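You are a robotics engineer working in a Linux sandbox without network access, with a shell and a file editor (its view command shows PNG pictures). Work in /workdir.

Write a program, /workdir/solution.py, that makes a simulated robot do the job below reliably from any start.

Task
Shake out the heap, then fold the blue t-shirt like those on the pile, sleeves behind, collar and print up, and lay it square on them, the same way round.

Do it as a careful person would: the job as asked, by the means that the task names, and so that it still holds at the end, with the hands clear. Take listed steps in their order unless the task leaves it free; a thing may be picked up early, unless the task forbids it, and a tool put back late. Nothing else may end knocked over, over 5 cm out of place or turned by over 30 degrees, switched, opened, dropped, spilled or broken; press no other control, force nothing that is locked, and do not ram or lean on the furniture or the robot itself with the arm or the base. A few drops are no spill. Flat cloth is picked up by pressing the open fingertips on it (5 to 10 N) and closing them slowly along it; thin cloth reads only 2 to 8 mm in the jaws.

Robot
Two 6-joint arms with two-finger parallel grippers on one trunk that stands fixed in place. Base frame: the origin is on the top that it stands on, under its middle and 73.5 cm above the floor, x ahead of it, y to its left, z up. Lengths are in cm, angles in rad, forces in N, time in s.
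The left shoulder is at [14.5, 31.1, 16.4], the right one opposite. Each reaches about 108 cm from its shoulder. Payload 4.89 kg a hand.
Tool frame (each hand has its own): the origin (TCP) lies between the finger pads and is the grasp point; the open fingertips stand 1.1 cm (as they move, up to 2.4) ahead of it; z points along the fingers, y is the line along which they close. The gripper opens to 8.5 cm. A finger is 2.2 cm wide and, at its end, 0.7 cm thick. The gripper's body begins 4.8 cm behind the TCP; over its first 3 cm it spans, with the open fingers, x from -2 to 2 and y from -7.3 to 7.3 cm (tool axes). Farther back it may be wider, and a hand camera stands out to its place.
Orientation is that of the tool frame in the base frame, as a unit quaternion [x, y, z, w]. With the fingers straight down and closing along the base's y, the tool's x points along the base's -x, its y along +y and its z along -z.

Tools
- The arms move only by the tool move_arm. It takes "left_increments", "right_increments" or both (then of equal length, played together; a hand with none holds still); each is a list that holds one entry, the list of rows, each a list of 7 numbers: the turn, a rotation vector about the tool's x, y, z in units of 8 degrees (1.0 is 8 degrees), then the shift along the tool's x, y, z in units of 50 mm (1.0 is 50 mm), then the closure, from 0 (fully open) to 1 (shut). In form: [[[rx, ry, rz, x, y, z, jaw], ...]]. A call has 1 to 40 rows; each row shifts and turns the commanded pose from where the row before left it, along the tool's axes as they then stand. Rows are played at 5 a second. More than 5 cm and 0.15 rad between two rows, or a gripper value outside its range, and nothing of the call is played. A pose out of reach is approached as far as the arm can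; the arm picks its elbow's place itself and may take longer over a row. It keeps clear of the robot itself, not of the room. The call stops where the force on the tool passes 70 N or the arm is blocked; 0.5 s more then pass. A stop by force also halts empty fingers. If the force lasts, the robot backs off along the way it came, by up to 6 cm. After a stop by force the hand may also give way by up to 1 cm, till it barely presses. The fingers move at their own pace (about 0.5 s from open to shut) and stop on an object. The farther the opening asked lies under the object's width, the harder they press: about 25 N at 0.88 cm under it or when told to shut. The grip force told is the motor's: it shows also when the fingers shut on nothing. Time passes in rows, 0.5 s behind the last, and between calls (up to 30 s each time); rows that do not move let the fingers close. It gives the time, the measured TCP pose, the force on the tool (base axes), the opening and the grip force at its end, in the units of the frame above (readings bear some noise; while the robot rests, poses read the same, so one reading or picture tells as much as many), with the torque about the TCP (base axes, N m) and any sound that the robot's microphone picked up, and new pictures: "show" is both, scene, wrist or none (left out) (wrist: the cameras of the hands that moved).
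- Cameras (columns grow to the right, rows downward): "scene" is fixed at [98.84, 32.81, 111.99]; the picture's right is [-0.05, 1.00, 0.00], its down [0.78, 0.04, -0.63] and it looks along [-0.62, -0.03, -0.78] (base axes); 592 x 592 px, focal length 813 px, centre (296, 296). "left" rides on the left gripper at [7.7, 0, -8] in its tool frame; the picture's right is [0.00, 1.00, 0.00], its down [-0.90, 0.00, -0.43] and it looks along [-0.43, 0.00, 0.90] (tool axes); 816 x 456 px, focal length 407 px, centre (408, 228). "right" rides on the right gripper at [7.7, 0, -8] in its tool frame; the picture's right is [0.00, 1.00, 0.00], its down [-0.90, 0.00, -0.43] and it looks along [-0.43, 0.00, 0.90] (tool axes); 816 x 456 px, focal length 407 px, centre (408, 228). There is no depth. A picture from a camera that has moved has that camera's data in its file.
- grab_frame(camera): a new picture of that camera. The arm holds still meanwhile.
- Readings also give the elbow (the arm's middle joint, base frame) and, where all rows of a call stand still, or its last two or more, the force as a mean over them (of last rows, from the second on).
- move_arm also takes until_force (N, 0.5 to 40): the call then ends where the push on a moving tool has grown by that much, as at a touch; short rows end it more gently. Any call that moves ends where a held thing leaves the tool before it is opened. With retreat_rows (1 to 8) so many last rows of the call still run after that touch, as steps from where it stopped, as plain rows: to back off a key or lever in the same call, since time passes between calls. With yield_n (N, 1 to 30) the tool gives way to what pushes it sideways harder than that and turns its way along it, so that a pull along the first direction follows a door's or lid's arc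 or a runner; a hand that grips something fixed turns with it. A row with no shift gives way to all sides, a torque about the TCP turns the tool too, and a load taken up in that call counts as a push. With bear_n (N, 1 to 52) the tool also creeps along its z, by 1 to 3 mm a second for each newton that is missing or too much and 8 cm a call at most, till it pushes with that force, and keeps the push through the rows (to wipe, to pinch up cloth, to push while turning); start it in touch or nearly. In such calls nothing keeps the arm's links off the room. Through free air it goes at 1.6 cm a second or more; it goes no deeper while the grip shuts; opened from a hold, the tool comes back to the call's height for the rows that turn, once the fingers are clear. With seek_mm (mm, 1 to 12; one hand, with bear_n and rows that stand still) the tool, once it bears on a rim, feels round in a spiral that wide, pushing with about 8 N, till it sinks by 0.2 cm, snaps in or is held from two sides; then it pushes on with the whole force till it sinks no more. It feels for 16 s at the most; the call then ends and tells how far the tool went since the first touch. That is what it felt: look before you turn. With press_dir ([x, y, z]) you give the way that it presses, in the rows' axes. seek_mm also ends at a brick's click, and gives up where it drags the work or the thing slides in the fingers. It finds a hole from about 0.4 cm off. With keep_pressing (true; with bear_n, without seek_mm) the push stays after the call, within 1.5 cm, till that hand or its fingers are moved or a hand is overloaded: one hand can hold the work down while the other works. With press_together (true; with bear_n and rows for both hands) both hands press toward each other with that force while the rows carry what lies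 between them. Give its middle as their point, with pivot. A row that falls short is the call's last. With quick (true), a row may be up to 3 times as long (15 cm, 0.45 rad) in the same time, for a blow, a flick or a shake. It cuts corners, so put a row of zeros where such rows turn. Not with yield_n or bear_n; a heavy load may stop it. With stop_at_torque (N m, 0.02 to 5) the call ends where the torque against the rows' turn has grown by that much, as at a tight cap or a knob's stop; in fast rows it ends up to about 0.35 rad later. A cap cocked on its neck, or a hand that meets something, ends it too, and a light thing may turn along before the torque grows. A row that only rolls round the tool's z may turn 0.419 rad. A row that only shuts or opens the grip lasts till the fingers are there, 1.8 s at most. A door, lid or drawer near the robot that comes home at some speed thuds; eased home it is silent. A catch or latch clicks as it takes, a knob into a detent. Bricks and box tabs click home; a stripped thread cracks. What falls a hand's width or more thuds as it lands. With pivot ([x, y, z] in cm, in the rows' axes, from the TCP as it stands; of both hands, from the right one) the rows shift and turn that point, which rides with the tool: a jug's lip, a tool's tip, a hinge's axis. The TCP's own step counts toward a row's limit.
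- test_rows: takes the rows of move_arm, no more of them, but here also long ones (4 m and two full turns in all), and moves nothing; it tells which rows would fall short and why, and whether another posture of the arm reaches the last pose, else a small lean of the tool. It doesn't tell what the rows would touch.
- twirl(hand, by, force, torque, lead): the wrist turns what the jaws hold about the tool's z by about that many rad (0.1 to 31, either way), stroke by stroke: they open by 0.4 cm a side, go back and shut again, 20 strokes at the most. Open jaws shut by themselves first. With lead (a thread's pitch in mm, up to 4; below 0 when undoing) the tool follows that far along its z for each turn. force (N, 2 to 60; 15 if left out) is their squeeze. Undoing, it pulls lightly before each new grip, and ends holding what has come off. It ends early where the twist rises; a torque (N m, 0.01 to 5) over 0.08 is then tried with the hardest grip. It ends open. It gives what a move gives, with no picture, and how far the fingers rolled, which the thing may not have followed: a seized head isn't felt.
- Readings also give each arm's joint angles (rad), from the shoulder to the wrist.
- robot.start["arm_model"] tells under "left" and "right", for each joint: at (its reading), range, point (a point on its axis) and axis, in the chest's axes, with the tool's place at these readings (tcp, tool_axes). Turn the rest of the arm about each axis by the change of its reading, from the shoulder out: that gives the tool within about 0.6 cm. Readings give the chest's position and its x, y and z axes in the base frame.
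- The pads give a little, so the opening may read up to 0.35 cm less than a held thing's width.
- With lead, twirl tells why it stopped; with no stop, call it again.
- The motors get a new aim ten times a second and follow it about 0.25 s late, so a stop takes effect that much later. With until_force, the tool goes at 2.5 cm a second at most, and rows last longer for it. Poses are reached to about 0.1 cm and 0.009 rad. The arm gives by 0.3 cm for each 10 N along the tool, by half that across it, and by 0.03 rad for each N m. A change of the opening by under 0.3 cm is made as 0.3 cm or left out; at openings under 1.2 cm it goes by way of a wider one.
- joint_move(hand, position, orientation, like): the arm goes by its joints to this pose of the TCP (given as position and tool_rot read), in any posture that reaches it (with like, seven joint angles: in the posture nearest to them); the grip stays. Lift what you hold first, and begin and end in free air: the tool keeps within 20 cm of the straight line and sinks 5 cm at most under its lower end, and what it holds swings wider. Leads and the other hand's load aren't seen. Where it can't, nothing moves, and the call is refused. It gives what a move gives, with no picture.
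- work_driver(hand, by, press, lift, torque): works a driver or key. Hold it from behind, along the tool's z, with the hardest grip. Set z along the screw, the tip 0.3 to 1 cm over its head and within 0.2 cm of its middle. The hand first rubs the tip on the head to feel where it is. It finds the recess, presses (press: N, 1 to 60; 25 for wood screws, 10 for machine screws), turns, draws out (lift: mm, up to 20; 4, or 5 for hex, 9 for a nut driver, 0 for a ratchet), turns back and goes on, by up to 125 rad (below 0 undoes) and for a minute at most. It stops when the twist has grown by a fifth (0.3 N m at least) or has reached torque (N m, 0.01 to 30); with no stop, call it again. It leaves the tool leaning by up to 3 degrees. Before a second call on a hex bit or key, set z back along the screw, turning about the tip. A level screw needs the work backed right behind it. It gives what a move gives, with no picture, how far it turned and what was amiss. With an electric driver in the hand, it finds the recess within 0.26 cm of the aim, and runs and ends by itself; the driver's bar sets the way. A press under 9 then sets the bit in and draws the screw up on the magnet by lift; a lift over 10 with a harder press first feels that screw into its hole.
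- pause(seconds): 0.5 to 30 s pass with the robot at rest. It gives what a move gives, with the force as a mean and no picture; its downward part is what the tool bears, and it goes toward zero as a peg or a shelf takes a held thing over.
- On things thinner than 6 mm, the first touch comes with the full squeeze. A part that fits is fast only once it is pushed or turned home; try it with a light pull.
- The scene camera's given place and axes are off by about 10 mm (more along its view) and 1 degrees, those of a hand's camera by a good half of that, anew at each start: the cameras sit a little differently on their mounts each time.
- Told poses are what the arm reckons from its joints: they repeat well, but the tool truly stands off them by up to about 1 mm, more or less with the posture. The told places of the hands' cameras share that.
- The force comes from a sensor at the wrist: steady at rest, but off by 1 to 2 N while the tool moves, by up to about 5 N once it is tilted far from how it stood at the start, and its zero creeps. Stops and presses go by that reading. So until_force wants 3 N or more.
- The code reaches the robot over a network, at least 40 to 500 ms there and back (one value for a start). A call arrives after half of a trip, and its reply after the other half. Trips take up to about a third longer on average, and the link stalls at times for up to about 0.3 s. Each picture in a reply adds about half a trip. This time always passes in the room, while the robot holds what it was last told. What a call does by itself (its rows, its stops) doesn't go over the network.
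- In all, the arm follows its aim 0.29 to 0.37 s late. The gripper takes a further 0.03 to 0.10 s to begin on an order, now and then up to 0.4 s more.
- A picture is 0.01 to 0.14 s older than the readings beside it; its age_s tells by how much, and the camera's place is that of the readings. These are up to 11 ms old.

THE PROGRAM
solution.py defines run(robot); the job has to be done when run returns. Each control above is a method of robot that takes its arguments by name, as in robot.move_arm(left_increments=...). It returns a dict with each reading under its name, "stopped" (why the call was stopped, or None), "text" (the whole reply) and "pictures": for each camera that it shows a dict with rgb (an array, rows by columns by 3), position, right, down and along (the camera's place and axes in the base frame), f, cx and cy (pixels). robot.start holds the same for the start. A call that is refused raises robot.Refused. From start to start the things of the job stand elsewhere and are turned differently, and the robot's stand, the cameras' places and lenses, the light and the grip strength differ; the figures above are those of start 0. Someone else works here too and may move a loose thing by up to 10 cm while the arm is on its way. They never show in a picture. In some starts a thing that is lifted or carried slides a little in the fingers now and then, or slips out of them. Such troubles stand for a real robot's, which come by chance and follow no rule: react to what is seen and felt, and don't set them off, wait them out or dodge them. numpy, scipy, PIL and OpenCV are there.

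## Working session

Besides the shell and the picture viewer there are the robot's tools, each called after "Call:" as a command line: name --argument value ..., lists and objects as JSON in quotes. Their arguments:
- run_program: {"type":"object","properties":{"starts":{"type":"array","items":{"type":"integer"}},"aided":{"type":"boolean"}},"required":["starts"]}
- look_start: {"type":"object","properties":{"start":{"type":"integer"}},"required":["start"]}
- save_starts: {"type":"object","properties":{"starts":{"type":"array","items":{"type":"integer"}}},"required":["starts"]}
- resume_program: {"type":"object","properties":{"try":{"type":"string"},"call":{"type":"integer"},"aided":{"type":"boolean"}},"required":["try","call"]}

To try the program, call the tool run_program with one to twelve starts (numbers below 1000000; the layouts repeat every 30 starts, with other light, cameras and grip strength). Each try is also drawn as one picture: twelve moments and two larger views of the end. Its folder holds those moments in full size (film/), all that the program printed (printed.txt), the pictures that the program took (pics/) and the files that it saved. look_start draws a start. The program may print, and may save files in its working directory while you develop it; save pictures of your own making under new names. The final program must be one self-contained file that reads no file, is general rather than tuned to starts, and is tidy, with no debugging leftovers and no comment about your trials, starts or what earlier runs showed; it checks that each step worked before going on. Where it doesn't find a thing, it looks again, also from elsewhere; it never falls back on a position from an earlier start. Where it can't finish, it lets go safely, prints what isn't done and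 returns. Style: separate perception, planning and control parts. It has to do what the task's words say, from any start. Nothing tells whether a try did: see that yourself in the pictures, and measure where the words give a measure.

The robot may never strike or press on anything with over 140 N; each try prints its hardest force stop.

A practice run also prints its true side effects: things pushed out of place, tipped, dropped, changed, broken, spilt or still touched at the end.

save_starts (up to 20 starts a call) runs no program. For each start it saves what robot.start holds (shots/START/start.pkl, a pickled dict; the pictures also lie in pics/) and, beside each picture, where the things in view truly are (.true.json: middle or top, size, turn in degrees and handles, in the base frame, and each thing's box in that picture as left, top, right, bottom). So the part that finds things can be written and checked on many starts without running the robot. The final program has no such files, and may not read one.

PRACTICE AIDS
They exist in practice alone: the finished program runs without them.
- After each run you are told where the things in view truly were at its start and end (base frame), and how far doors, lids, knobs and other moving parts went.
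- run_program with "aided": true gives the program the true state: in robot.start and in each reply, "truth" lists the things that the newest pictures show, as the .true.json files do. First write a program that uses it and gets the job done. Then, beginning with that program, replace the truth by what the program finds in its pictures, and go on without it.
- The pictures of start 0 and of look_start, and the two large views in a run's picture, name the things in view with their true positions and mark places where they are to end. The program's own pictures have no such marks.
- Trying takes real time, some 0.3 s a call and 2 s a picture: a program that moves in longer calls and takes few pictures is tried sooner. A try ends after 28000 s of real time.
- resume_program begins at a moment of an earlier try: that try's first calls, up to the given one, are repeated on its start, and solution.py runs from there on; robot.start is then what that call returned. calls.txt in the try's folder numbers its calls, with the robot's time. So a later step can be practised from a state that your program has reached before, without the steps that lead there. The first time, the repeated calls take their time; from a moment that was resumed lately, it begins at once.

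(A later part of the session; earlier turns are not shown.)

```bash
cd /workdir; cat dev/p2_arm.py dev/p3_plan.py
```

```text
# ======================================================================================
# Planning: arm poses and paths
# ======================================================================================

FINGERTIP = 2.3                      # from the TCP to the ends of the shut fingers
FULL_OPENING = 8.5
FINGERS_DOWN = Rotation.from_quat([0, 1, 0, 0])
BASES = {"left": np.array([6.0, 42.0]), "right": np.array([6.0, -42.0])}
SHOULDER_Z, UPPER_ARM, FOREARM, SIDESTEP, WRIST, HAND = 16.4, 42.5, 39.2, 13.4, 10.0, 24.2
JOINT_LOW = np.array([-2.85, -1.55, 0.30, -1.05, 0.30, -2.95])
JOINT_HIGH = np.array([2.85, 1.85, 2.78, 4.65, 2.85, 2.95])
BALL_RADII = np.array([7, 6, 6.3, 6.6, 6.6, 5, 5, 5, 6.6, 6.6, 6.6, 4.2, 4.2, 4.2,
                       4.7, 4.7, 4.7, 4.7, 4.7, 4.3, 3.2, 3.2, 2.6, 1.8])
INNER_BALLS, SHOULDER_BALLS, LINK_BALLS, HAND_BALLS = slice(0, 9), slice(0, 8), slice(5, 19), slice(17, 24)
MAST = np.array([[4.0 - 0.2 * z, 0.0, z] for z in range(4, 100, 8)])
CAREFUL = dict(step=4.6, turn=0.14)   # the longest rows with cloth in the hands
BRISK = dict(step=8.0, turn=0.30)     # and without
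FRAMES = 6                           # checked poses on each leg of a route
LEANS = np.array([(a, b) for a in range(-80, 81, 10) for b in range(-80, 81, 10) if np.hypot(a, b) < 82]) * DEG


@dataclass
class Grip:
    """Where and how to pinch."""
    point: np.ndarray
    yaw: float
    slack: float                     # how far the hand's yaw may be off
    opening: float = 3.0


@dataclass
class Station:
    """A place of the line between the hands: its middle, height and heading, and a lean to wish for."""
    middle: np.ndarray
    z: float
    angle: float = np.pi / 2
    lean: tuple = (0, 0)


@dataclass
class Pose:
    """Where the fingertips are, how the hand is turned and leaned, and its opening."""
    point: np.ndarray
    yaw: float                       # the jaws close along direction(yaw + 90 degrees)
    lean: np.ndarray                 # flat vector: the way the fingers point, times the angle
    opening: float
    free: bool = False               # whether the planner may choose another lean

    def rotation(self):
        tilt = Rotation.from_rotvec([self.lean[1], -self.lean[0], 0])
        return tilt * Rotation.from_rotvec([0, 0, self.yaw]) * FINGERS_DOWN

    def tcp(self):
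        return self.point - self.rotation().apply([0, 0, FINGERTIP])

    def shifted(self, shift, free=False):
        return replace(self, point=self.point + shift, free=free)

    @staticmethod
    def of_tool(hand, tcp, rotation, opening=None):
        fingers = rotation.apply(UP)
        lean = unit(fingers[:2]) * np.arccos(np.clip(-fingers[2], -1, 1))
        upright = Rotation.from_rotvec([-lean[1], lean[0], 0]) * rotation
        point = tcp + FINGERTIP * fingers
        yaw = heading(-upright.apply([1, 0, 0]))
        middle = neutral_yaw(hand, tcp - HAND * fingers)
        return Pose(point, middle + wrap(yaw - middle), lean, opening)


def neutral_yaw(hand, point):
    """The yaw that leaves the last joint in the middle of its range."""
    out = point[:2] - BASES[hand]
    offset = np.arcsin(min(1.0, SIDESTEP / np.linalg.norm(out)))
    return heading(out) + (offset if hand == "left" else -offset)


def postures(hand, poses):
    """Joint angles for these poses (elbow up), and balls that cover the arm in each."""
    mirror = np.array([1, 1 if hand == "right" else -1, 1.0])
    leans, yaws = np.array([p.lean for p in poses]), np.array([p.yaw for p in poses])
    tilts = Rotation.from_rotvec(np.column_stack([leans[:, 1], -leans[:, 0], 0 * yaws])).as_matrix()
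    axes = tilts @ Rotation.from_rotvec(yaws[:, None] * UP).as_matrix() @ FINGERS_DOWN.as_matrix()
    x, y, z = (axes[:, :, k] * mirror for k in range(3))
    root = at(BASES["right"], SHOULDER_Z)
    tcp = np.array([p.point for p in poses]) * mirror - FINGERTIP * z - root
    wrist = tcp - HAND * z
    radius = np.hypot(wrist[:, 0], wrist[:, 1])
    pan = np.arctan2(wrist[:, 1], wrist[:, 0]) - np.arcsin(np.minimum(1, SIDESTEP / radius))
    out = np.column_stack([np.cos(pan), np.sin(pan), 0 * pan])
    side = np.cross(UP, out)
    link = unit(np.cross(z, side))
    end = wrist - WRIST * link
    ahead = (end * out).sum(1)
    cosine = (ahead ** 2 + end[:, 2] ** 2 - UPPER_ARM ** 2 - FOREARM ** 2) / (2 * UPPER_ARM * FOREARM)
    bend = np.arccos(np.clip(cosine, -1, 1))
    lift = np.arctan2(ahead, end[:, 2]) - np.arctan2(FOREARM * np.sin(bend), UPPER_ARM + FOREARM * np.cos(bend))
    joints = np.column_stack([
        np.where(radius > SIDESTEP + 3, pan, np.inf), lift, bend,
        lift + bend - np.arctan2(-link[:, 2], (link * out).sum(1)),
        np.arccos(np.clip((z * side).sum(1), -1, 1)),
        np.arctan2((np.cross(x, link) * z).sum(1), -(link * x).sum(1))])
    elbow = UPPER_ARM * (np.sin(lift)[:, None] * out + np.cos(lift)[:, None] * UP)
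    fore = end - SIDESTEP * side
    zero = 0 * side
    balls = [zero - 13 * UP, zero - 6 * UP, zero, 10 * side, 15.5 * side]
    balls += [SIDESTEP * side + k * elbow for k in (0.25, 0.5, 0.75)]
    balls += [elbow + k * side for k in (15.5, 8, -1)]
    balls += [elbow + k * (fore - elbow) for k in (0.25, 0.5, 0.75)]
    balls += [fore - side, fore + 6 * side, end, wrist - z, wrist + 6 * z, tcp - 12 * z,
              tcp - 6 * z + 3.5 * y, tcp - 6 * z - 3.5 * y, tcp + 8.3 * x - 9 * z, tcp - z]
    return joints, (np.stack(balls, 1) + root) * mirror


def gap_between(balls, radii, others, other_radii):
    squares = (balls ** 2).sum(-1)[..., None] + (others ** 2).sum(-1)[..., None, :] - 2 * balls @ others.swapaxes(-1, -2)
    return (np.sqrt(np.abs(squares)) - radii[:, None] - other_radii).min(axis=(1, 2))


class Planner:
    """Finds hand poses and paths that keep the arms off the walls and each other."""

    def __init__(self, room):
        self.room = room

    def clearance(self, hand, poses, partner=None):
        """The least room (cm) that the arm has in each pose; negative where it has none."""
        joints, balls = postures(hand, poses)
        moving = balls[:, 3:]
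        gaps = [np.minimum(joints - JOINT_LOW, JOINT_HIGH - joints).min(1) * 20,
                (moving[..., 0] - BALL_RADII[3:]).min(1) - self.room.back,
                self.room.left - (moving[..., 1] + BALL_RADII[3:]).max(1),
                (balls[:, LINK_BALLS, 2] - BALL_RADII[LINK_BALLS]).min(1) - 8,
                (balls[:, 19:23, 2] - BALL_RADII[19:23]).min(1) + 1,
                gap_between(balls[:, HAND_BALLS], BALL_RADII[HAND_BALLS],
                            balls[:, INNER_BALLS], BALL_RADII[INNER_BALLS]) - 0.5,
                gap_between(moving, BALL_RADII[3:], MAST, np.full(len(MAST), 5.0))]
        if partner is not None:
            gaps.append(gap_between(balls, BALL_RADII, postures(other(hand), partner)[1], BALL_RADII) - 1.5)
        return np.min(gaps, axis=0)

    def best_of(self, hand, options, costs, partner=None):
        """The cheapest pose that is clear, and what it costs."""
        room = self.clearance(hand, options, None if partner is None else [partner])
        costs = np.where(room > 0.3, costs + 0.12 * np.clip(4 - room, 0, 4) ** 2, np.inf)
        best = int(np.argmin(costs))
        if not np.isfinite(costs[best]):
            raise NoWay(f"the {hand} hand cannot reach {np.round(options[0].point)}")
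        return options[best], float(costs[best])

    def is_clear(self, paths, now):
        for hand, path in paths.items():
            partner = paths.get(other(hand), [now[other(hand)]])
            start = self.clearance(hand, [now[hand]], [now[other(hand)]])[0]
            if self.clearance(hand, path, partner).min() < min(-0.7, start - 0.5):
                return False
        return True

    def discomfort(self, hand, poses, partners, cloths):
        """What it costs that the arm has little room, or that its shoulder brushes hanging cloth."""
        room = self.clearance(hand, poses, partners)
        costs = 0.05 * np.clip(4 - room, 0, 30) ** 2 + 3 * np.clip(0.5 - room, 0, 30)
        if cloths:
            shoulders = postures(hand, poses)[1][:, SHOULDER_BALLS]
            costs += 0.1 * np.clip(1 - gap_between(shoulders, BALL_RADII[SHOULDER_BALLS], np.array(cloths), 0), 0, None)
        return costs

    def leaned(self, hand, frames, partners, cloths):
        """The frames with their free leans chosen for a smooth path that is clear and near the wishes."""
        if self.discomfort(hand, frames, partners, cloths)[1:].max() < 0.1:
            return frames
        choices = [frame.lean + LEANS[np.linalg.norm(frame.lean + LEANS, axis=1) < 82 * DEG] if frame.free
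                   else frame.lean[None] for frame in frames]
        totals, came_from = np.zeros(1), []
        for k in range(1, len(frames)):
            options = [replace(frames[k], lean=lean) for lean in choices[k]]
            costs = self.discomfort(hand, options, partners and partners[k:k + 1], cloths and cloths[k:k + 1])
            costs += 0.5 * np.linalg.norm(choices[k] - frames[k].lean, axis=1)
            steps = totals[:, None] + 6 * ((choices[k - 1][:, None] - choices[k]) ** 2).sum(-1)
            came_from.append(steps.argmin(0))
            totals = steps.min(0) + costs
        picks = [int(totals.argmin())]
        for links in came_from[::-1]:
            picks.insert(0, links[picks[0]])
        return [replace(frame, lean=leans[k]) for frame, leans, k in zip(frames, choices, picks)]

    def route(self, now, stops, step, turn, swing=False, hanging=False):
        """Rows of poses through a list of goals: straight, or swung round the arms' bases."""
        moving = [h for h in HANDS if any(h in stop for stop in stops)]
        wishes = {h: [now[h]] for h in HANDS}
        for stop in stops:
            for hand, frames in wishes.items():
                start, goal = frames[-1], stop.get(hand, frames[-1])
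                frames += [replace(blend(hand, start, goal, k / FRAMES, swing), free=True) for k in range(1, FRAMES)]
                frames.append(goal)
        cloths = hanging and [np.array([(a.point + k * (b.point - a.point)) * [1, 1, height]
                                        for k in np.linspace(0, 1, 8) for height in np.linspace(0, 1, 7)])
                              for a, b in zip(*wishes.values())]
        for order in (moving[::-1], moving)[:len(moving)]:
            frames = {h: wishes[h] for h in HANDS if h not in moving}
            for hand in (*order, *order)[:2 * len(order) - 1]:
                frames[hand] = self.leaned(hand, wishes[hand], frames.get(other(hand)), cloths)
            legs = [paced({h: frames[h][k:k + FRAMES + 1] for h in moving}, step, turn)
                    for k in range(0, FRAMES * len(stops), FRAMES)]
            paths = {h: [pose for leg in legs for pose in leg[h]] for h in moving}
            if self.is_clear(paths, now):
                return paths
        raise NoWay("no clear path")

    def pinch_pose(self, hand, grip, flip, partner=None):
        """A pose with both fingertips level on the grip's point, and what it costs."""
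        options, costs = [], []
        middle = neutral_yaw(hand, grip.point)
        for off in np.arange(-6, 7) * 15 * DEG:
            if abs(off) <= grip.slack + 1e-6:
                yaw = middle + wrap(grip.yaw + flip - middle) + off
                for lean in np.arange(-40, 41, 10) * DEG:
                    options.append(Pose(grip.point, yaw, lean * direction(yaw), grip.opening))
                    costs.append(2.5 * abs(off) + 1.5 * abs(lean) + 0.2 * abs(yaw - middle))
        return self.best_of(hand, options, np.array(costs), partner)

    def pinch_poses(self, grips):
        """The ways in which one or both hands can take these grips, each with its cost."""
        ways = []
        for flips in product((0, np.pi), repeat=len(grips)):
            found = []
            for order in permutations(zip(grips, flips)):
                poses, total = {}, 0.0
                try:
                    for hand, flip in order:
                        poses[hand], cost = self.pinch_pose(hand, grips[hand], flip, poses.get(other(hand)))
                        total += cost
                except NoWay:
                    continue
                found.append((total, poses))
            ways += sorted(found, key=lambda way: way[0])[:1]
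        return ways

    def viewpoint(self, eye, target, yaw, partner):
        """A pose of the left hand that looks at target from eye, or from as near to it as it reaches."""
        eye, shares = np.asarray(eye, float), np.linspace(0, 1, 21)
        within_reach = np.array([eye[0], 25.0, 0.7 * eye[2]])
        options = [camera_pose("left", eye + share * (within_reach - eye), target, yaw) for share in shares]
        return self.best_of("left", options, 5 * shares, partner)[0]


def blend(hand, a, b, share, swing=False):
    """The pose that share of the way from a to b."""
    point = a.point + share * (b.point - a.point)
    if swing:
        start, end = a.point[:2] - BASES[hand], b.point[:2] - BASES[hand]
        radius = np.linalg.norm(start) * (1 - share) + np.linalg.norm(end) * share
        point = at(BASES[hand] + radius * direction(heading(start) + share * wrap(heading(end) - heading(start))),
                   point[2])
    return Pose(point, a.yaw + share * (b.yaw - a.yaw), a.lean + share * (b.lean - a.lean),
                b.opening)


def through(poses, stations, span=None):
    """Goals that take the cloth, held by both hands in these poses, through the stations."""
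    line = (poses["left"].point - poses["right"].point)[:2]
    half = (span or np.linalg.norm(line)) / 2
    middle, angle, stops = (poses["left"].point + poses["right"].point) / 2, heading(line), []
    for station in stations:
        turn, shift = wrap(station.angle - angle), at(station.middle, station.z) - middle
        count = 1 + int(abs(turn) / (50 * DEG))
        for _ in range(count):
            middle, angle = middle + shift / count, angle + turn / count
            stops.append({h: Pose(middle + at(sign * half * direction(angle), 0), poses[h].yaw + angle - heading(line),
                                  np.array(station.lean, float), 0.0, True) for h, sign in zip(HANDS, (1, -1))})
    return stops


def paced(frames, step, turn):
    """Even rows along the frames of each hand, none longer than step or turning more than turn."""
    lengths = np.max([[max(np.linalg.norm(b.tcp() - a.tcp()) / step,
                           (a.rotation().inv() * b.rotation()).magnitude() / turn, 1e-6)
                       for a, b in zip(poses, poses[1:])] for poses in frames.values()], axis=0)
    marks = np.append(0, np.cumsum(lengths))
    places = np.interp(np.linspace(0, marks[-1], int(np.ceil(marks[-1])) + 1)[1:], marks, np.arange(len(marks)))
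    places = [(min(int(place), len(lengths) - 1), place) for place in places]
    return {h: [blend(h, poses[k], poses[k + 1], place - k) for k, place in places] for h, poses in frames.items()}


def camera_pose(hand, eye, target, yaw):
    """The pose that puts the hand's camera at eye, looking at target."""
    along = unit(np.asarray(target, float) - eye)
    right = unit(np.cross(along, at(-direction(yaw), 0)))
    axes = np.column_stack([right, np.cross(along, right), along]) @ CAMERA_AXES.T
    rotation = Rotation.from_matrix(axes)
    return Pose.of_tool(hand, np.asarray(eye, float) - rotation.apply(CAMERA_PLACE), rotation, FULL_OPENING)


# ======================================================================================
# Planning: where to hold the shirt and how to lay it down
# ======================================================================================

WIDE_SPAN = 41.0                     # hands that get farther apart than this hold opposite ends
FOLD_GRIP = 5.0                      # an opening that gathers all layers of the halved shirt


@dataclass
class Hold:
    """A pinch for each hand, and the stations that the cloth then goes through."""
    left: np.ndarray
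    right: np.ndarray
    stations: list
    opening: float = 3.0
    slack: float = 0.0
    span: float = None               # how far apart the hands will be, if not as they pinch
    cost: float = 0.0


@dataclass
class Lane:
    """The free stretch of table left of the pile, where the shirt is laid out."""
    y: float
    front: float
    beside_pile: float

    @staticmethod
    def beside(pile, room):
        free = max(pile.frame.origin[1] + 15, -12)
        return Lane(min(free + 21, 27), min(room.front, 53), free)

    def outward(self, shift, depth, start, end, spare):
        """Stations that let cloth of that depth hang free, then lay it from x = start to x = end."""
        middle, inner, outer = (np.array([x, self.y + shift]) for x in (36.0, start, end))
        return [Station(middle, depth + spare + 5), Station(inner, depth + spare + 1),
                Station(inner, depth), Station(outer, 1.0)]

    def spreading(self, span):
        """Cloth held by opposite ends hangs less deep than otherwise."""
        depth, start = (33, 17) if span > WIDE_SPAN else (39, 13)
        return self.outward(0, depth, start, self.front - 3, 0)

    def flattening(self):
        """For the shirt held by its hem, which ends up over the table's edge."""
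        return self.outward(-2, SHIRT_LENGTH, 12.5, self.front + 5.5, 3)

    def halving(self):
        """For the shirt held across its middle."""
        return self.outward(-1, SHIRT_LENGTH / 2 + 2, 20, self.front - 4.5, 4)

    def turning(self):
        """Lays the shirt held by its hem crosswise, so that the hands can then change corners."""
        end = max(self.beside_pile + 6, 8)
        return [Station(np.array([34.0, end + shift]), z, 0.0)
                for shift, z in ((22, SHIRT_LENGTH + 1), (22, 24), (0, 1))]


def either_way(a, b, *details, **more):
    return [Hold(a, b, *details, **more), Hold(b, a, *details, **more)]


def spreading_holds(shirt, lane, ends=None, keep=None):
    """Holds that open a crumpled shirt further.

    With nothing known, they take the tips farthest apart. If it was just laid down by these ends, what hung
    lowest is a corner of the shirt: they take that, and the end to keep or else the one farther from it.
    """
    tips = shirt.tips()
    pairs = [(-0.5 * np.linalg.norm(a - b), a, b) for a, b in combinations(tips, 2)]
    if ends is not None and len(tips):
        depths = np.abs((tips - ends[0]) @ across(unit(ends[1] - ends[0])))
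        apex = tips[np.argmax(depths)]
        if depths.max() > 9:
            outward = [unit(end - np.mean(ends, 0)) for end in ends]
            partners = [tips[np.argmax(tips @ way)] for way in outward]
            pairs += [(-40 - 5 * (k == keep) - 0.1 * np.linalg.norm(apex - tip), apex, tip)
                      for k, tip in enumerate(partners)]
    holds = []
    for cost, a, b in sorted(pairs, key=lambda pair: pair[0]):
        fresh = all(np.linalg.norm(a - hold.left) + np.linalg.norm(b - hold.right) > 4 for hold in holds)
        if fresh and np.linalg.norm(a - b) > 14 and len(holds) < 10:
            holds += either_way(a, b, lane.spreading(WIDE_SPAN + 5), slack=60 * DEG, span=WIDE_SPAN + 5, cost=2 * cost)
    return holds


def hem_holds(shirt, hem, lane, left_near=None):
    """Holds at the hem's two corners; the left hand takes the one by left_near, if that is given."""
    a, b = hem
    along = unit(b - a)
    a, b = (shirt.nearest(corner + 1.5 * (across(along) + sign * along), 1.4) for corner, sign in ((a, 1), (b, -1)))
    holds = either_way(a, b, lane.flattening(), slack=45 * DEG)
    if left_near is None:
        return holds
    return [min(holds, key=lambda hold: np.linalg.norm(hold.left - left_near))]


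def halving_holds(shirt, pile, lane):
    """The hold at both sides of the flat shirt, on the line where the pile's shirts are folded under."""
    down = pile.half[0] + 0.2
    left, right = (shirt.frame.outer([down, shirt.reach(down, 0, sign * SIDEWAYS) - 1.5 * sign]) for sign in (1, -1))
    return [Hold(left, right, lane.halving(), slack=15 * DEG)]


def stacking_holds(shirt, pile):
    """Holds along one side's fold line of the halved shirt, which then is laid on the pile in a zigzag.

    The far side touches down first and the chest is laid back over it; the near side is drawn under at the end.
    """
    holds, half, top = [], pile.half[1], pile.top + 0.8
    for side in (1, -1):
        collar_end = max(-pile.half[0], shirt.reach(0, side * half, -DOWN)) + 2.0
        fold_end = shirt.reach(0, side * half, DOWN) - 1.8
        overhang = shirt.reach(0, 0, DOWN) - pile.half[0]
        middle = (collar_end + fold_end) / 2 - overhang / 2 - 1.0
        ends = [shirt.frame.outer([down, side * half]) for down in (collar_end, fold_end)]
        lifted = shirt.frame.outer([middle, side * (half - 8)])
        turning_z = top + 2 * half + 2.1 - FOLD_GRIP / 2
        zigzag = ((6, top + 37), (6, turning_z + 16), (-half, turning_z), (half - 0.3 * FOLD_GRIP, top + 1))
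        for left, right, turn in ((*ends, np.pi), (*ends[::-1], 0.0)):
            stations = [Station(lifted, z, shirt.frame.angle + turn) for z in (26, top + 37)]
            stations += [Station(pile.frame.outer([middle, side * sideways]), z, pile.frame.angle + turn)
                         for sideways, z in zigzag]
            holds.append(Hold(left, right, stations, FOLD_GRIP))
    return holds


def just_lifted(poses):
    left, right = (poses[hand].point for hand in HANDS)
    return Station((left + right)[:2] / 2, 5, heading(left - right))


def choose_hold(planner, holds):
    """The cheapest hold that both hands can take and carry through its stations, and the hands' poses for it."""
    ways = []
    for hold in holds:
        line = heading(hold.left - hold.right)
        turn = abs(wrap(hold.stations[-1].angle - line))
        if turn < 135 * DEG:
            grips = {hand: Grip(at(point, 0), line, hold.slack, hold.opening)
                     for hand, point in zip(HANDS, (hold.left, hold.right))}
            ways += [(cost + hold.cost + 0.3 * turn, hold, poses) for cost, poses in planner.pinch_poses(grips)]
    for _, hold, poses in sorted(ways, key=lambda way: way[0])[:12]:
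        try:
            planner.route(poses, through(poses, [just_lifted(poses), *hold.stations], hold.span), hanging=True, **CAREFUL)
        except NoWay:
            continue
        return hold, poses
    raise NoWay("no hold for both hands")


def choose_pinch(planner, points, z, partners):
    """The hand and pose for a pinch at the first of these points that either hand reaches well."""
    ways = []
    for (rank, point), hand, flip in product(enumerate(points), HANDS, (0, np.pi)):
        try:
            pose, cost = planner.pinch_pose(hand, Grip(at(point, z), 0.0, 90 * DEG), flip, partners[other(hand)])
        except NoWay:
            continue
        ways.append((cost + 0.5 * rank, hand, pose))
    if not ways:
        raise NoWay("neither hand reaches the shirt")
    return min(ways, key=lambda way: way[0])[1:]


def trailing(hand, lane):
    """Goals that let the shirt hang from one hand and then trail it out along the lane."""
    side = 1 if hand == "left" else -1
    points = (np.array([36.0, lane.y + side * shift, z]) for shift, z in ((0, 52), (-10, 44), (22, 1.5)))
    return [{hand: Pose(point, neutral_yaw(hand, point), np.zeros(2), 0.0, True)} for point in points]
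```

```bash
cd /workdir; cat dev/p4_ctl.py dev/p5_job.py dev/dbg.py dev/lim.py dev/build.sh dev/fin2.py dev/mont.py
```

```text
# ======================================================================================
# Control: moving the hands
# ======================================================================================

HOVER = 13.0                         # fingertips pass over cloth and pile at this height
PRESS = 7.0                          # N, for pinching flat cloth


class Hands:
    """Plays planned paths on the robot and keeps track of what the hands do."""

    def __init__(self, robot, planner):
        self.robot, self.planner, self.readings = robot, planner, robot.start
        self.opening = {h: 0.0 if robot.start[f"{h}_width"] < 2 else robot.start[f"{h}_width"] for h in HANDS}

    def tool(self, hand):
        return np.array(self.readings[f"{hand}_position"], float), Rotation.from_quat(self.readings[f"{hand}_tool_rot"])

    def pose(self, hand):
        return Pose.of_tool(hand, *self.tool(hand), self.opening[hand])

    def poses(self):
        return {h: self.pose(h) for h in HANDS}

    def holds(self, hand):
        return self.opening[hand] == 0 and self.readings[f"{hand}_width"] > 0.07

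    def rows(self, hand, path):
        place, rotation = self.tool(hand)
        rows = []
        for pose in path:
            turn = (rotation.inv() * pose.rotation()).as_rotvec() / (8 * DEG)
            shift = rotation.inv().apply(pose.tcp() - place) / 5
            closure = np.clip(1 - pose.opening / FULL_OPENING, 0, 1)
            rows.append([float(v) for v in (*turn, *shift, closure)])
            place, rotation = pose.tcp(), pose.rotation()
        return rows

    def play(self, paths, rest=0, exact=True, **options):
        """Plays rows of poses; unless the call is meant to end early, it has to arrive."""
        paths = {h: path + path[-1:] * rest for h, path in paths.items()}
        count = len(next(iter(paths.values())))
        for start in range(0, count, 38):
            part = {h: path[start:start + 38] for h, path in paths.items()}
            rows = {h: self.rows(h, path) for h, path in part.items()}
            longest = np.abs([[np.linalg.norm(r[:3]) * 8 * DEG / 0.15, np.linalg.norm(r[3:6])]
                              for hand_rows in rows.values() for r in hand_rows]).max()
            extra = {"quick": True} if longest > 0.995 else {}
            try:
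                self.readings = self.robot.move_arm(**{f"{h}_increments": [r] for h, r in rows.items()},
                                                    **options, **extra)
            except self.robot.Refused as refusal:
                raise NoWay(str(refusal))
            for hand, path in part.items():
                self.opening[hand] = path[-1].opening
            if exact:
                for hand, path in part.items():
                    if np.linalg.norm(self.tool(hand)[0] - path[-1].tcp()) > 1.5:
                        raise Setback(f"the {hand} hand fell short ({self.readings['stopped']})")

    def move(self, *stops, pace=CAREFUL, hanging=False, **options):
        self.play(self.planner.route(self.poses(), stops, hanging=hanging, **pace), **options)

    def travel(self, goals):
        """Takes empty hands up, across and down to their goals, together or in turn."""
        now = self.poses()
        raised, over = ({h: p[h].shifted(UP * (HOVER - p[h].point[2]), free=True) if p[h].point[2] < HOVER else p[h]
                         for h in goals} for p in (now, goals))
        plans = [[over]] + [[{h: over[h]} for h in order if h in goals] for order in (HANDS, HANDS[::-1])]
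        plans += [[{h: resting_pose(h, now[h].opening) for h in goals}, over]]
        for plan in plans:
            stops = [raised] if any(now[h].point[2] < HOVER - 1 for h in goals) else []
            stops += plan + ([goals] if any(g.point[2] < HOVER for g in goals.values()) else [])
            try:
                paths = self.planner.route(now, stops, swing=True, **BRISK)
            except NoWay:
                continue
            return self.play(paths)
        raise NoWay("no clear way for the hands")

    def untwist(self, hand):
        """Brings a wrist that stands the other way round into the usual posture."""
        if self.readings[f"{hand}_joint angles"][5] > 0:
            return
        pose = resting_pose(hand, self.opening[hand])
        joints = [float(v) for v in postures(hand, [pose])[0][0]]
        self.readings = self.robot.joint_move(hand=hand, position=[float(v) for v in pose.tcp()],
                                              orientation=[float(v) for v in pose.rotation().as_quat()],
                                              like=joints[:2] + [0.0] + joints[2:])

    def pinch(self, poses):
        """Presses the open fingertips on the cloth and shuts them slowly along it."""
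        self.travel({h: p.shifted(UP * 4) for h, p in poses.items()})
        self.move({h: p.shifted(UP * 0.5) for h, p in poses.items()}, pace=dict(step=2.0, turn=0.14), exact=False)
        paths = {h: [replace(self.pose(h), opening=p.opening * share) for share in (1, 1, 0.6, 0.3, 0, 0, 0, 0, 0, 0)]
                 for h, p in poses.items()}
        self.play(paths, exact=False, bear_n=PRESS)
        if not all(self.holds(h) for h in poses):
            raise Setback("a pinch came up empty")

    def let_go(self, hands=HANDS, opening=2.5):
        """Opens the fingers a little and draws them out along their own line."""
        paths = {}
        for hand in hands:
            pose = replace(self.pose(hand), opening=opening)
            back = -pose.rotation().apply(UP)
            paths[hand] = [pose, pose, pose.shifted(2 * back), pose.shifted(4 * back + UP * 2)]
        self.play(paths, exact=False)

    def carry(self, stations, span=None, **options):
        """Takes the cloth that hangs from both hands through the stations."""
        self.move(*through(self.poses(), stations, span), hanging=True, **options)
        if not all(self.holds(h) for h in HANDS):
            raise Setback("the cloth slipped out of a hand")

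    def span(self):
        return float(np.linalg.norm(self.pose("left").point - self.pose("right").point))

    def shake(self, hands):
        beats = [(3, 0, 7), (-3, 0, -5)] * 2 + [(0, 0, 0)]
        self.play({h: [self.pose(h).shifted(np.array(beat)) for beat in beats] for h in hands}, exact=False)


def resting_pose(hand, opening=FULL_OPENING):
    """High over the table in front of the hand's own base."""
    return Pose(np.array([44.0, 32.0 if hand == "left" else -32.0, 38.0]), 0.0, np.zeros(2), opening)


# ======================================================================================
# The job
# ======================================================================================

MOST_STEPS = 16


@dataclass
class Laid:
    """How the shirt was last put down: by which step, from which two places, and which of them was a corner."""
    step: str = "nothing"
    ends: np.ndarray = None
    corner: int = None


class Job:
    """Looks at the shirt, does the step that its state calls for, and so on until it lies on the pile."""

    def __init__(self, robot):
        self.robot = robot
        left = robot.start["left_position"][1]
        self.planner = Planner(Room(front=52.0, left=max(54.0, left + 6), back=BACK_LIMIT))
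        self.hands = Hands(robot, self.planner)
        self.mount, self.pile, self.laid, self.shaken = np.zeros(6), None, Laid(), False

    @property
    def room(self):
        return self.planner.room

    @property
    def lane(self):
        return Lane.beside(self.pile, self.room)

    def parked(self, hand):
        y = 40.0 if hand == "left" else min(-45.0, self.pile.frame.origin[1] - 18 if self.pile else 0)
        return Pose(np.array([44.0, y, 46.0]), 0.0, np.zeros(2), 3.0)

    def picture(self, eye, target, yaw=0.0):
        """A picture from the left hand, with the right one out of the way."""
        parked = self.parked("right")
        self.hands.travel({"left": self.planner.viewpoint(eye, target, yaw, parked), "right": parked})
        return self.robot.grab_frame(camera="left")["pictures"]["left"]

    def top_view(self, data, z):
        return TopView(Picture(data, self.mount), z)

    def over_table(self, y):
        return self.picture([self.room.front - 9, y, 62], [self.room.front - 11, y, 0])

    def over_pile(self, aside=(6, 0), yaw=0.0):
        middle = self.pile.frame.origin
        return self.picture(at(middle + aside, 42), at(middle, self.pile.top), yaw)

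    def survey(self):
        """Finds the table's edges and the pile, and calibrates the left camera on the pile's print."""
        for hand in HANDS:
            self.hands.untwist(hand)
        for y in (20, 10, 28):
            table = self.over_table(y)
            room = find_room(self.top_view(table, 0))
            if room:
                self.planner.room = room
                break
        else:
            raise Setback("the table's edges were not found")
        for y in (-8, -30, 15, -50):
            pictures = [self.picture([44, 6, 58], [36, y, 0])]
            self.pile = find_pile(self.top_view(pictures[0], 4.0))
            if self.pile is None:
                continue
            pictures += [self.over_pile((0, 6), -60 * DEG), self.over_pile((10, 8), 60 * DEG), self.over_pile()]
            fit = calibrate(pictures, self.pile)
            if fit and fit[2] < 0.1:
                self.mount = fit[0]
                self.pile = find_pile(self.top_view(pictures[-1], fit[1]))
                if self.pile:
                    self.planner.room = find_room(self.top_view(table, 0)) or room
                    return
        raise Setback("the pile was not found")

    def check_pile(self):
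        """Finds the pile's print again, in case the pile was moved; tells whether it shows."""
        view = self.top_view(self.over_pile(), self.pile.top)
        match = match_print(self.pile.marks, view.marks(view.cloth() & self.pile.covers(CELLS, 11)))
        if match is None or len(match.pairs) < 6:
            return False
        self.pile = replace(self.pile, frame=match.frame)
        return True

    def look(self):
        """The shirt, seen from over the lane or elsewhere; a small heap is seen again from right above."""
        for shift in (0, 16, -16):
            shirt = find_shirt(self.top_view(self.over_table(self.lane.y + shift), 0.6), self.pile, self.room)
            if shirt is None:
                continue
            size = np.ptp(shirt.points, axis=0)
            if size.max() < 30 or shirt.cut.sum() > 3 * SCALE ** 2:
                height = np.clip(1.1 * size.max() + 14, 42, 62)
                data = self.picture(at(shirt.centre + [0.15 * height, 0], height), at(shirt.centre + [4, 0], 0))
                shirt = find_shirt(self.top_view(data, 0.6), self.pile, self.room) or shirt
            return shirt
        return None

    def take(self, holds):
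        """Pinches the best of the holds and lifts the shirt to its first station."""
        hold, poses = choose_hold(self.planner, holds)
        self.hands.pinch(poses)
        self.laid, span = Laid(), self.hands.span()
        self.hands.carry([just_lifted(self.hands.poses()), hold.stations[0]], span)
        return hold, span

    def put_down(self, step, stations, span, corner=None):
        self.hands.carry(stations, span)
        self.laid = Laid(step, np.array([self.hands.pose(hand).point[:2] for hand in HANDS]), corner)
        self.hands.let_go()

    def shake_out(self, shirt):
        """Takes the shirt by two tips, pulls it taut, shakes it and spreads it out."""
        ends = self.laid.ends if self.laid.step == "shaken out" else None
        hold, _ = self.take(spreading_holds(shirt, self.lane, ends, self.laid.corner))
        corner = None
        if ends is not None:
            corner = int(np.argmax([np.linalg.norm(ends - point, axis=1).min() for point in (hold.left, hold.right)]))
        self.hands.carry(hold.stations[:1], 1.2 * SHIRT_LENGTH, exact=False, until_force=3)
        span = self.hands.span() - 1
        stations = self.lane.spreading(span)
        self.hands.carry(stations[:1], span)
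        self.hands.shake(HANDS)
        self.shaken = True
        self.put_down("shaken out", stations[1:], span, corner)

    def lay_flat(self, shirt, hem):
        """Shakes the shirt by its hem and lays it face up; if it would lie face down, lays it to change hands."""
        turned = self.laid.step == "turned"
        hold, span = self.take(hem_holds(shirt, hem, self.lane, self.laid.ends[1] if turned else None))
        self.hands.shake(HANDS)
        self.shaken = True
        scene = Picture(self.robot.grab_frame(camera="scene")["pictures"]["scene"])
        if shows_print(scene, *(self.hands.pose(hand).point for hand in HANDS)):
            self.put_down("turned", self.lane.turning(), span)
        else:
            self.put_down("laid flat", hold.stations[1:], span + 0.7)

    def fold_in_half(self, shirt):
        """Lifts the flat shirt across its middle and lays it down with its lower half underneath."""
        hold, span = self.take(halving_holds(shirt, self.pile, self.lane))
        self.put_down("halved", hold.stations[1:], span + 0.5)

    def fold_onto_pile(self, shirt):
        """Folds both sides and sleeves behind while it lays the halved shirt on the pile."""
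        hold, span = self.take(stacking_holds(shirt, self.pile))
        self.hands.carry(hold.stations[1:3], span, rest=3)
        self.hands.carry(hold.stations[3:5], span, rest=2)
        self.put_down("stacked", hold.stations[5:], span)

    def trail_out(self, hand):
        """Shakes the shirt that hangs from one hand, and trails it out along the lane."""
        self.hands.travel({other(hand): self.parked(other(hand))})
        stops = trailing(hand, self.lane)
        pose = self.hands.pose(hand)
        self.hands.move({hand: pose.shifted(UP * max(30 - pose.point[2], 0), free=True)}, stops[0])
        self.hands.shake([hand])
        self.hands.move(*stops[1:])
        self.hands.let_go([hand])
        self.laid = Laid("trailed out")

    def fetch(self, points, z=0.0):
        """Picks the shirt up with one hand at one of these points and brings it into the lane."""
        hand, pose = choose_pinch(self.planner, points, z, {hand: self.parked(hand) for hand in HANDS})
        self.hands.travel({other(hand): self.parked(other(hand))})
        self.hands.pinch({hand: pose})
        self.trail_out(hand)

    def recover(self):
        """Empties the hands after a setback; a shirt that hangs from one is laid down first."""
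        holding = [hand for hand in HANDS if self.hands.holds(hand)]
        if holding and self.hands.pose(holding[0]).point[2] > 8:
            self.hands.let_go([other(holding[0])])
            try:
                return self.trail_out(holding[0])
            except Setback:
                pass
        self.hands.let_go()

    def step(self):
        """Does what the shirt's state calls for; tells whether the job is done."""
        if self.laid.step == "halved":
            self.check_pile()
        shirt = self.look()
        if shirt is None:
            raise Setback("the shirt was not found")
        hem = find_hem(shirt, self.laid.ends if self.laid.step == "turned" else None)
        try:
            if self.laid.step == "halved" and lies_halved(shirt, self.pile):
                self.fold_onto_pile(shirt)
            elif self.shaken and lies_flat(shirt, self.pile):
                self.fold_in_half(shirt)
            elif hem:
                self.lay_flat(shirt, hem)
            else:
                self.shake_out(shirt)
        except NoWay:
            if any(self.hands.holds(hand) for hand in HANDS):
                raise
            self.fetch(sorted(shirt.tips(), key=lambda tip: -np.linalg.norm(tip - shirt.centre)))
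        print(f"shirt {self.laid.step}")
        return self.laid.step == "stacked"

    def work(self):
        self.survey()
        for _ in range(MOST_STEPS):
            try:
                if self.step():
                    return
            except Setback as setback:
                print(f"setback: {setback}")
                self.recover()
        raise Setback("the shirt is not folded on the pile")


def run(robot):
    job = Job(robot)
    try:
        job.work()
    except Setback as setback:
        print(f"Not done: {setback}.")


# ---------------- dev only ----------------
import time, pickle
T0 = time.time(); LOG = []; DRY = False
def log(*a):
    LOG.append(' '.join(str(x) for x in a)); open('log.txt', 'w').write('\n'.join(LOG) + '\n')
class Spy:
    def __init__(s, robot): s.r = robot; s.start = robot.start; s.Refused = robot.Refused; s.n = 0; s.last = robot.start
    def __getattr__(s, name):
        def call(**kw):
            s.n += 1
            try: r = getattr(s.r, name)(**kw)
            except s.Refused as e:
                log(f'#{s.n} {name} REFUSED {e}'); raise
            s.last = r
            n = max([len(v[0]) for k, v in kw.items() if k.endswith('increments')] or [0])
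            t = f"#{s.n} {name} {n} {[k if k != 'camera' else kw[k] for k in kw if not k.endswith('increments')]} t={r.get('time_s')} wall={time.time()-T0:.0f}"
            for h in HANDS:
                if h + '_position' in r: t += f" | {np.round(r[h+'_position'],1).tolist()} F{r[h+'_wrist_force']} w{r[h+'_width']} g{r[h+'_finger_force']}"
            if r['stopped']: t += ' STOP ' + r['stopped'][:110]
            for k in r:
                if 'short' in k: t += f' SHORT {k}: {r[k]}'
            for x in r.get('truth') or []:
                if x['name'] == 'blue t-shirt': t += f"\n      own {x['own_corners']} neck {x['neck']} open {x['lies_open']} top {x['top_z']}"
            log(t)
            return r
        return call
SEEN = []
def _wrap(name, after):
    f = globals()[name]
    def g(*a, **k):
        r = f(*a, **k); after(r, *a, **k); return r
    globals()[name] = g
def _px(p): return (int((p[1]-CORNER[1])*SCALE), int((p[0]-CORNER[0])*SCALE))
def _save():
    if not DRY: cv2.imwrite(f'see{len(SEEN):02d}.png', SEEN[-1][0][50:330, SEEN[-1][1]-160:SEEN[-1][1]+160, ::-1])
def _hem(r, shirt, *a):
    m = np.ascontiguousarray(np.clip(shirt.view.rgb*(170/np.median(shirt.view.rgb[shirt.mask][:, 2])), 0, 255).astype(np.uint8))
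    m[grown(shirt.mask, 0.2) & ~shirt.mask] = (255, 255, 255)
    if r: cv2.line(m, _px(r[0]), _px(r[1]), (255, 0, 255), 1)
    SEEN.append((m, int(np.clip(_px(shirt.centre)[0], 160, 620)))); _save()
    log('SEE', len(SEEN), 'area', round(shirt.area), 'hem', r and np.round(r, 1).tolist(), 'frame', shirt.frame and (shirt.frame.origin.round(1).tolist(), round(shirt.frame.angle/DEG, 1)))
_wrap('find_hem', _hem)
def _hold(r, *a):
    log('HOLD', {h: (x.point[:2].round(1).tolist(), round(x.yaw/DEG), (x.lean/DEG).round().tolist()) for h, x in r[1].items()})
    for h, x in r[1].items():
        d = direction(x.yaw+np.pi/2)*x.opening/2; cv2.line(SEEN[-1][0], _px(x.point[:2]-d), _px(x.point[:2]+d), (255, 0, 0) if h == 'left' else (0, 255, 0), 2)
    _save()
_wrap('choose_hold', _hold)
_wrap('calibrate', lambda r, *a: log('CAL', r))
_wrap('shows_print', lambda r, *a: log('PRINT', r))
_wrap('lies_flat', lambda r, *a: log('FLAT', r))
_wrap('lies_halved', lambda r, *a: log('HALVED', r))
def finale(job):
    if DRY or job.pile is None: return
    pickle.dump(dict(mount=job.mount, origin=job.pile.frame.origin, angle=job.pile.frame.angle, half=job.pile.half, top=job.pile.top, marks=job.pile.marks), open('state.pkl', 'wb'))
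    job.over_pile(); c = job.pile.frame.origin
    job.picture(at(c+[20, 24], 24), at(c, 4), 0.6)
def run(robot):
    job = Job(Spy(robot))
    try:
        try: job.work()
        except Setback as e: print('Not done:', e)
        log('ROOM', job.room, job.pile); finale(job)
    except Exception as e:
        import traceback; log(traceback.format_exc()); print('CRASH', traceback.format_exc()[-500:])
MOST_STEPS = 9
#!/bin/bash
cd /workdir/dev; cat p0_head.py p1_see.py p2_arm.py $(ls p3_*.py 2>/dev/null) p4_ctl.py $(ls p5_*.py 2>/dev/null) > lib.py; cat lib.py "$@" > ../solution.py
#!/usr/bin/env python3
"""fin2.py out run [starts]: the end on the pile in the pile's frame (true outline in yellow), and the oblique view"""
import sys,os,glob,json,pickle; sys.path.insert(0,os.path.dirname(__file__))
from cam import load
from lib import *
def runs(run,ks): return [f'/workdir/runs/{run}_start{k}' for k in ks] or sorted(glob.glob(f'/workdir/runs/{run}_start*'),key=lambda d:int(d.split('start')[1]))
def state(d):
    s=pickle.load(open(d+'/state.pkl','rb')); return s['mount'],Pile(Frame(s['origin'],s['angle']),s['half'],s['top'],s['marks'])
def pileview(p,pile,z=6.5,s=10):
    G=np.stack(np.mgrid[-16*s:16*s,-15*s:15*s],-1)/s
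    m,_=p.redrawn(np.dstack([pile.frame.outer(G),np.full(G.shape[:2],z)]))
    m=np.ascontiguousarray(np.clip(m*(170/np.median(m[100:220,100:200,2])),0,255).astype('u1'))
    cv2.rectangle(m,(round((15-9.45)*s),round((16-11.85)*s)),(round((15+9.45)*s),round((16+11.05)*s)),(255,255,0),1); return m
if __name__=='__main__':
    out,run=sys.argv[1:3]; ims=[]
    for d in runs(run,sys.argv[3:]):
        if not os.path.exists(d+'/state.pkl'): continue
        mount,pile=state(d); fs=sorted(glob.glob(d+'/pics/*_left.png')); m=pileview(Picture(load(fs[-2]),mount),pile); k=d.split('start')[1]
        cv2.putText(m,k,(4,16),0,0.6,(0,0,0),3);cv2.putText(m,k,(4,16),0,0.6,(255,255,255),1)
        o=load(fs[-1])['rgb'][110:350,228:588].astype('f4'); o=np.clip(o*170/np.median(o[90:130,140:220,2]),0,255).astype('u1'); ims.append(np.vstack([m,cv2.resize(o,(300,200),interpolation=cv2.INTER_AREA)]))
    c=min(6,len(ims))
    while len(ims)%c: ims.append(ims[0]*0)
    cv2.imwrite(out,np.vstack([np.hstack(ims[i:i+c]) for i in range(0,len(ims),c)])[:,:,::-1])
#!/usr/bin/env python3
"""mont.py out cols width files..."""
import sys, cv2, numpy as np, os
out, cols, w = sys.argv[1], int(sys.argv[2]), int(sys.argv[3])
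ims=[]
for f in sys.argv[4:]:
    m=cv2.imread(f); h=int(m.shape[0]*w/m.shape[1]); m=cv2.resize(m,(w,h),interpolation=cv2.INTER_AREA)
    cv2.putText(m,os.path.basename(f)[:-4],(3,13),0,0.42,(0,0,0),3);cv2.putText(m,os.path.basename(f)[:-4],(3,13),0,0.42,(255,255,255),1); ims.append(m)
rows=[]
for i in range(0,len(ims),cols):
    r=ims[i:i+cols]; H=max(m.shape[0] for m in r); R=np.zeros((H,cols*w,3),np.uint8)
    for k,m in enumerate(r): R[:m.shape[0],k*w:(k+1)*w]=m
    rows.append(R)
cv2.imwrite(out,np.vstack(rows))
```

```bash
cd /workdir; python3 dev/fin2.py pics/fin017.png 017 && ls -la pics/fin017.png; ls runs | tail -20; ls runs/017_start30 runs/017_start30/film; cat runs/017_start30/log.txt | tail -25; cat runs/017_start30/printed.txt
```

```text
-rw-r--r-- 1 agent agent 2714465 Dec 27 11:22 pics/fin017.png
016_start15
016_start16
016_start17
016_start19
016_start2
016_start22
016_start7
016_start8
017_start30
017_start31
017_start32
017_start35
017_start37
017_start39
017_start40
017_start43
017_start44
017_start50
017_start51
017_start57
runs/017_start30:
calls.txt
film
film.png
log.txt
pics
printed.txt
see01.png
see02.png
see03.png
see04.png
see05.png
solution.py
state.pkl

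runs/017_start30/film:
00_0s.png
01_12s.png
02_32s.png
03_46s.png
04_63s.png
05_77s.png
06_87s.png
07_102s.png
08_116s.png
09_131s.png
10_161s.png
11_171s.png
#55 grab_frame 0 ['left'] t=None wall=1159
SEE 5 area 788 hem None frame ([37.9, 16.6], -0.0)
HALVED True
HOLD {'right': ([47.6, 7.3], 0, [0.0, -0.0]), 'left': ([30.5, 7.4], 0, [10.0, -0.0])}
#56 move_arm 11 ['quick'] t=140.2 wall=1164 | [30.2, 7.7, 6.2] F[0.8, 0.0, 0.0] w5.0 g0.0 | [47.6, 7.4, 6.5] F[-0.3, 0.3, 0.3] w5.0 g0.0
#57 move_arm 2 [] t=141.5 wall=1171 | [30.1, 7.3, 2.8] F[1.1, 0.2, 1.3] w5.0 g0.4 | [47.7, 7.3, 2.8] F[-0.8, 0.1, 1.2] w5.0 g0.5
#58 move_arm 10 ['bear_n'] t=150.2 wall=1303 | [30.2, 7.3, 2.9] F[0.5, 2.1, 7.5] w0.77 g6.3 | [47.7, 7.4, 2.8] F[0.7, 0.0, 7.3] w0.77 g5.9
#59 move_arm 9 [] t=153.0 wall=1338 | [28.9, 15.0, 28.0] F[0.2, 0.1, -0.1] w0.71 g5.6 | [46.4, 15.3, 28.0] F[-0.8, 0.0, -0.3] w0.68 g4.1
#60 move_arm 18 [] t=157.6 wall=1378 | [19.1, -20.8, 44.4] F[1.0, -0.7, -0.9] w0.71 g5.1 | [35.5, -27.3, 44.4] F[-0.5, 0.5, -0.1] w0.65 g4.5
#61 move_arm 11 [] t=160.7 wall=1403 | [24.7, -6.6, 25.4] F[0.5, 0.1, -0.4] w0.71 g5.1 | [41.0, -13.1, 25.5] F[-0.4, 0.0, 0.2] w0.65 g4.1
#62 move_arm 6 [] t=163.0 wall=1427 | [18.9, -22.0, 8.5] F[2.2, 0.7, 1.1] w0.71 g5.5 | [35.0, -28.5, 8.6] F[-1.2, 0.8, 1.4] w0.68 g4.1
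#63 move_arm 4 [] t=165.3 wall=1456 | [19.0, -20.6, 14.2] F[0.7, 0.0, -0.2] w2.52 g0.1 | [35.0, -27.8, 14.5] F[-0.9, -0.3, -0.8] w2.48 g0.2
ROOM Room(front=53.0, left=73.19999999999999, back=-24.0) Pile(frame=Frame(origin=array([ 29.71824313, -18.63894328]), angle=-0.36606086006747274), half=array([11.00207801,  9.20661019]), top=4.393744807972595, marks=array([[-0.85020045, -4.49150174,  1.38735184],
       [ 6.63226117, -0.12126072,  1.36023738],
       [ 2.86875143,  3.96079563,  1.31018291],
       [ 6.63668825, -4.46839963,  0.85617846],
       [-0.78644632,  3.97326903,  0.88534291],
       [ 2.83921787, -0.15575239,  0.92053198],
       [ 2.80596412, -4.45143268,  0.72148317],
       [ 6.58916339,  4.02417465,  0.74862531],
       [-0.96050129, -0.1298125 ,  0.75825771]]))
#64 move_arm 6 ['quick'] t=167.5 wall=1461 | [37.5, -18.6, 31.1] F[0.3, -0.3, 0.9] w8.52 g0.1 | [44.2, -45.0, 48.3] F[-0.6, 0.8, -0.1] w2.96 g0.1
#65 grab_frame 0 ['left'] t=None wall=1462
#66 move_arm 4 ['quick'] t=170.4 wall=1465 | [46.3, -1.2, 15.8] F[2.0, -1.4, -0.4] w8.52 g0.1 | [44.0, -45.0, 48.3] F[0.0, 0.9, 0.0] w2.96 g0.1
#67 grab_frame 0 ['left'] t=None wall=1466
shirt shaken out
shirt turned
shirt laid flat
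shirt halved
shirt stacked
```

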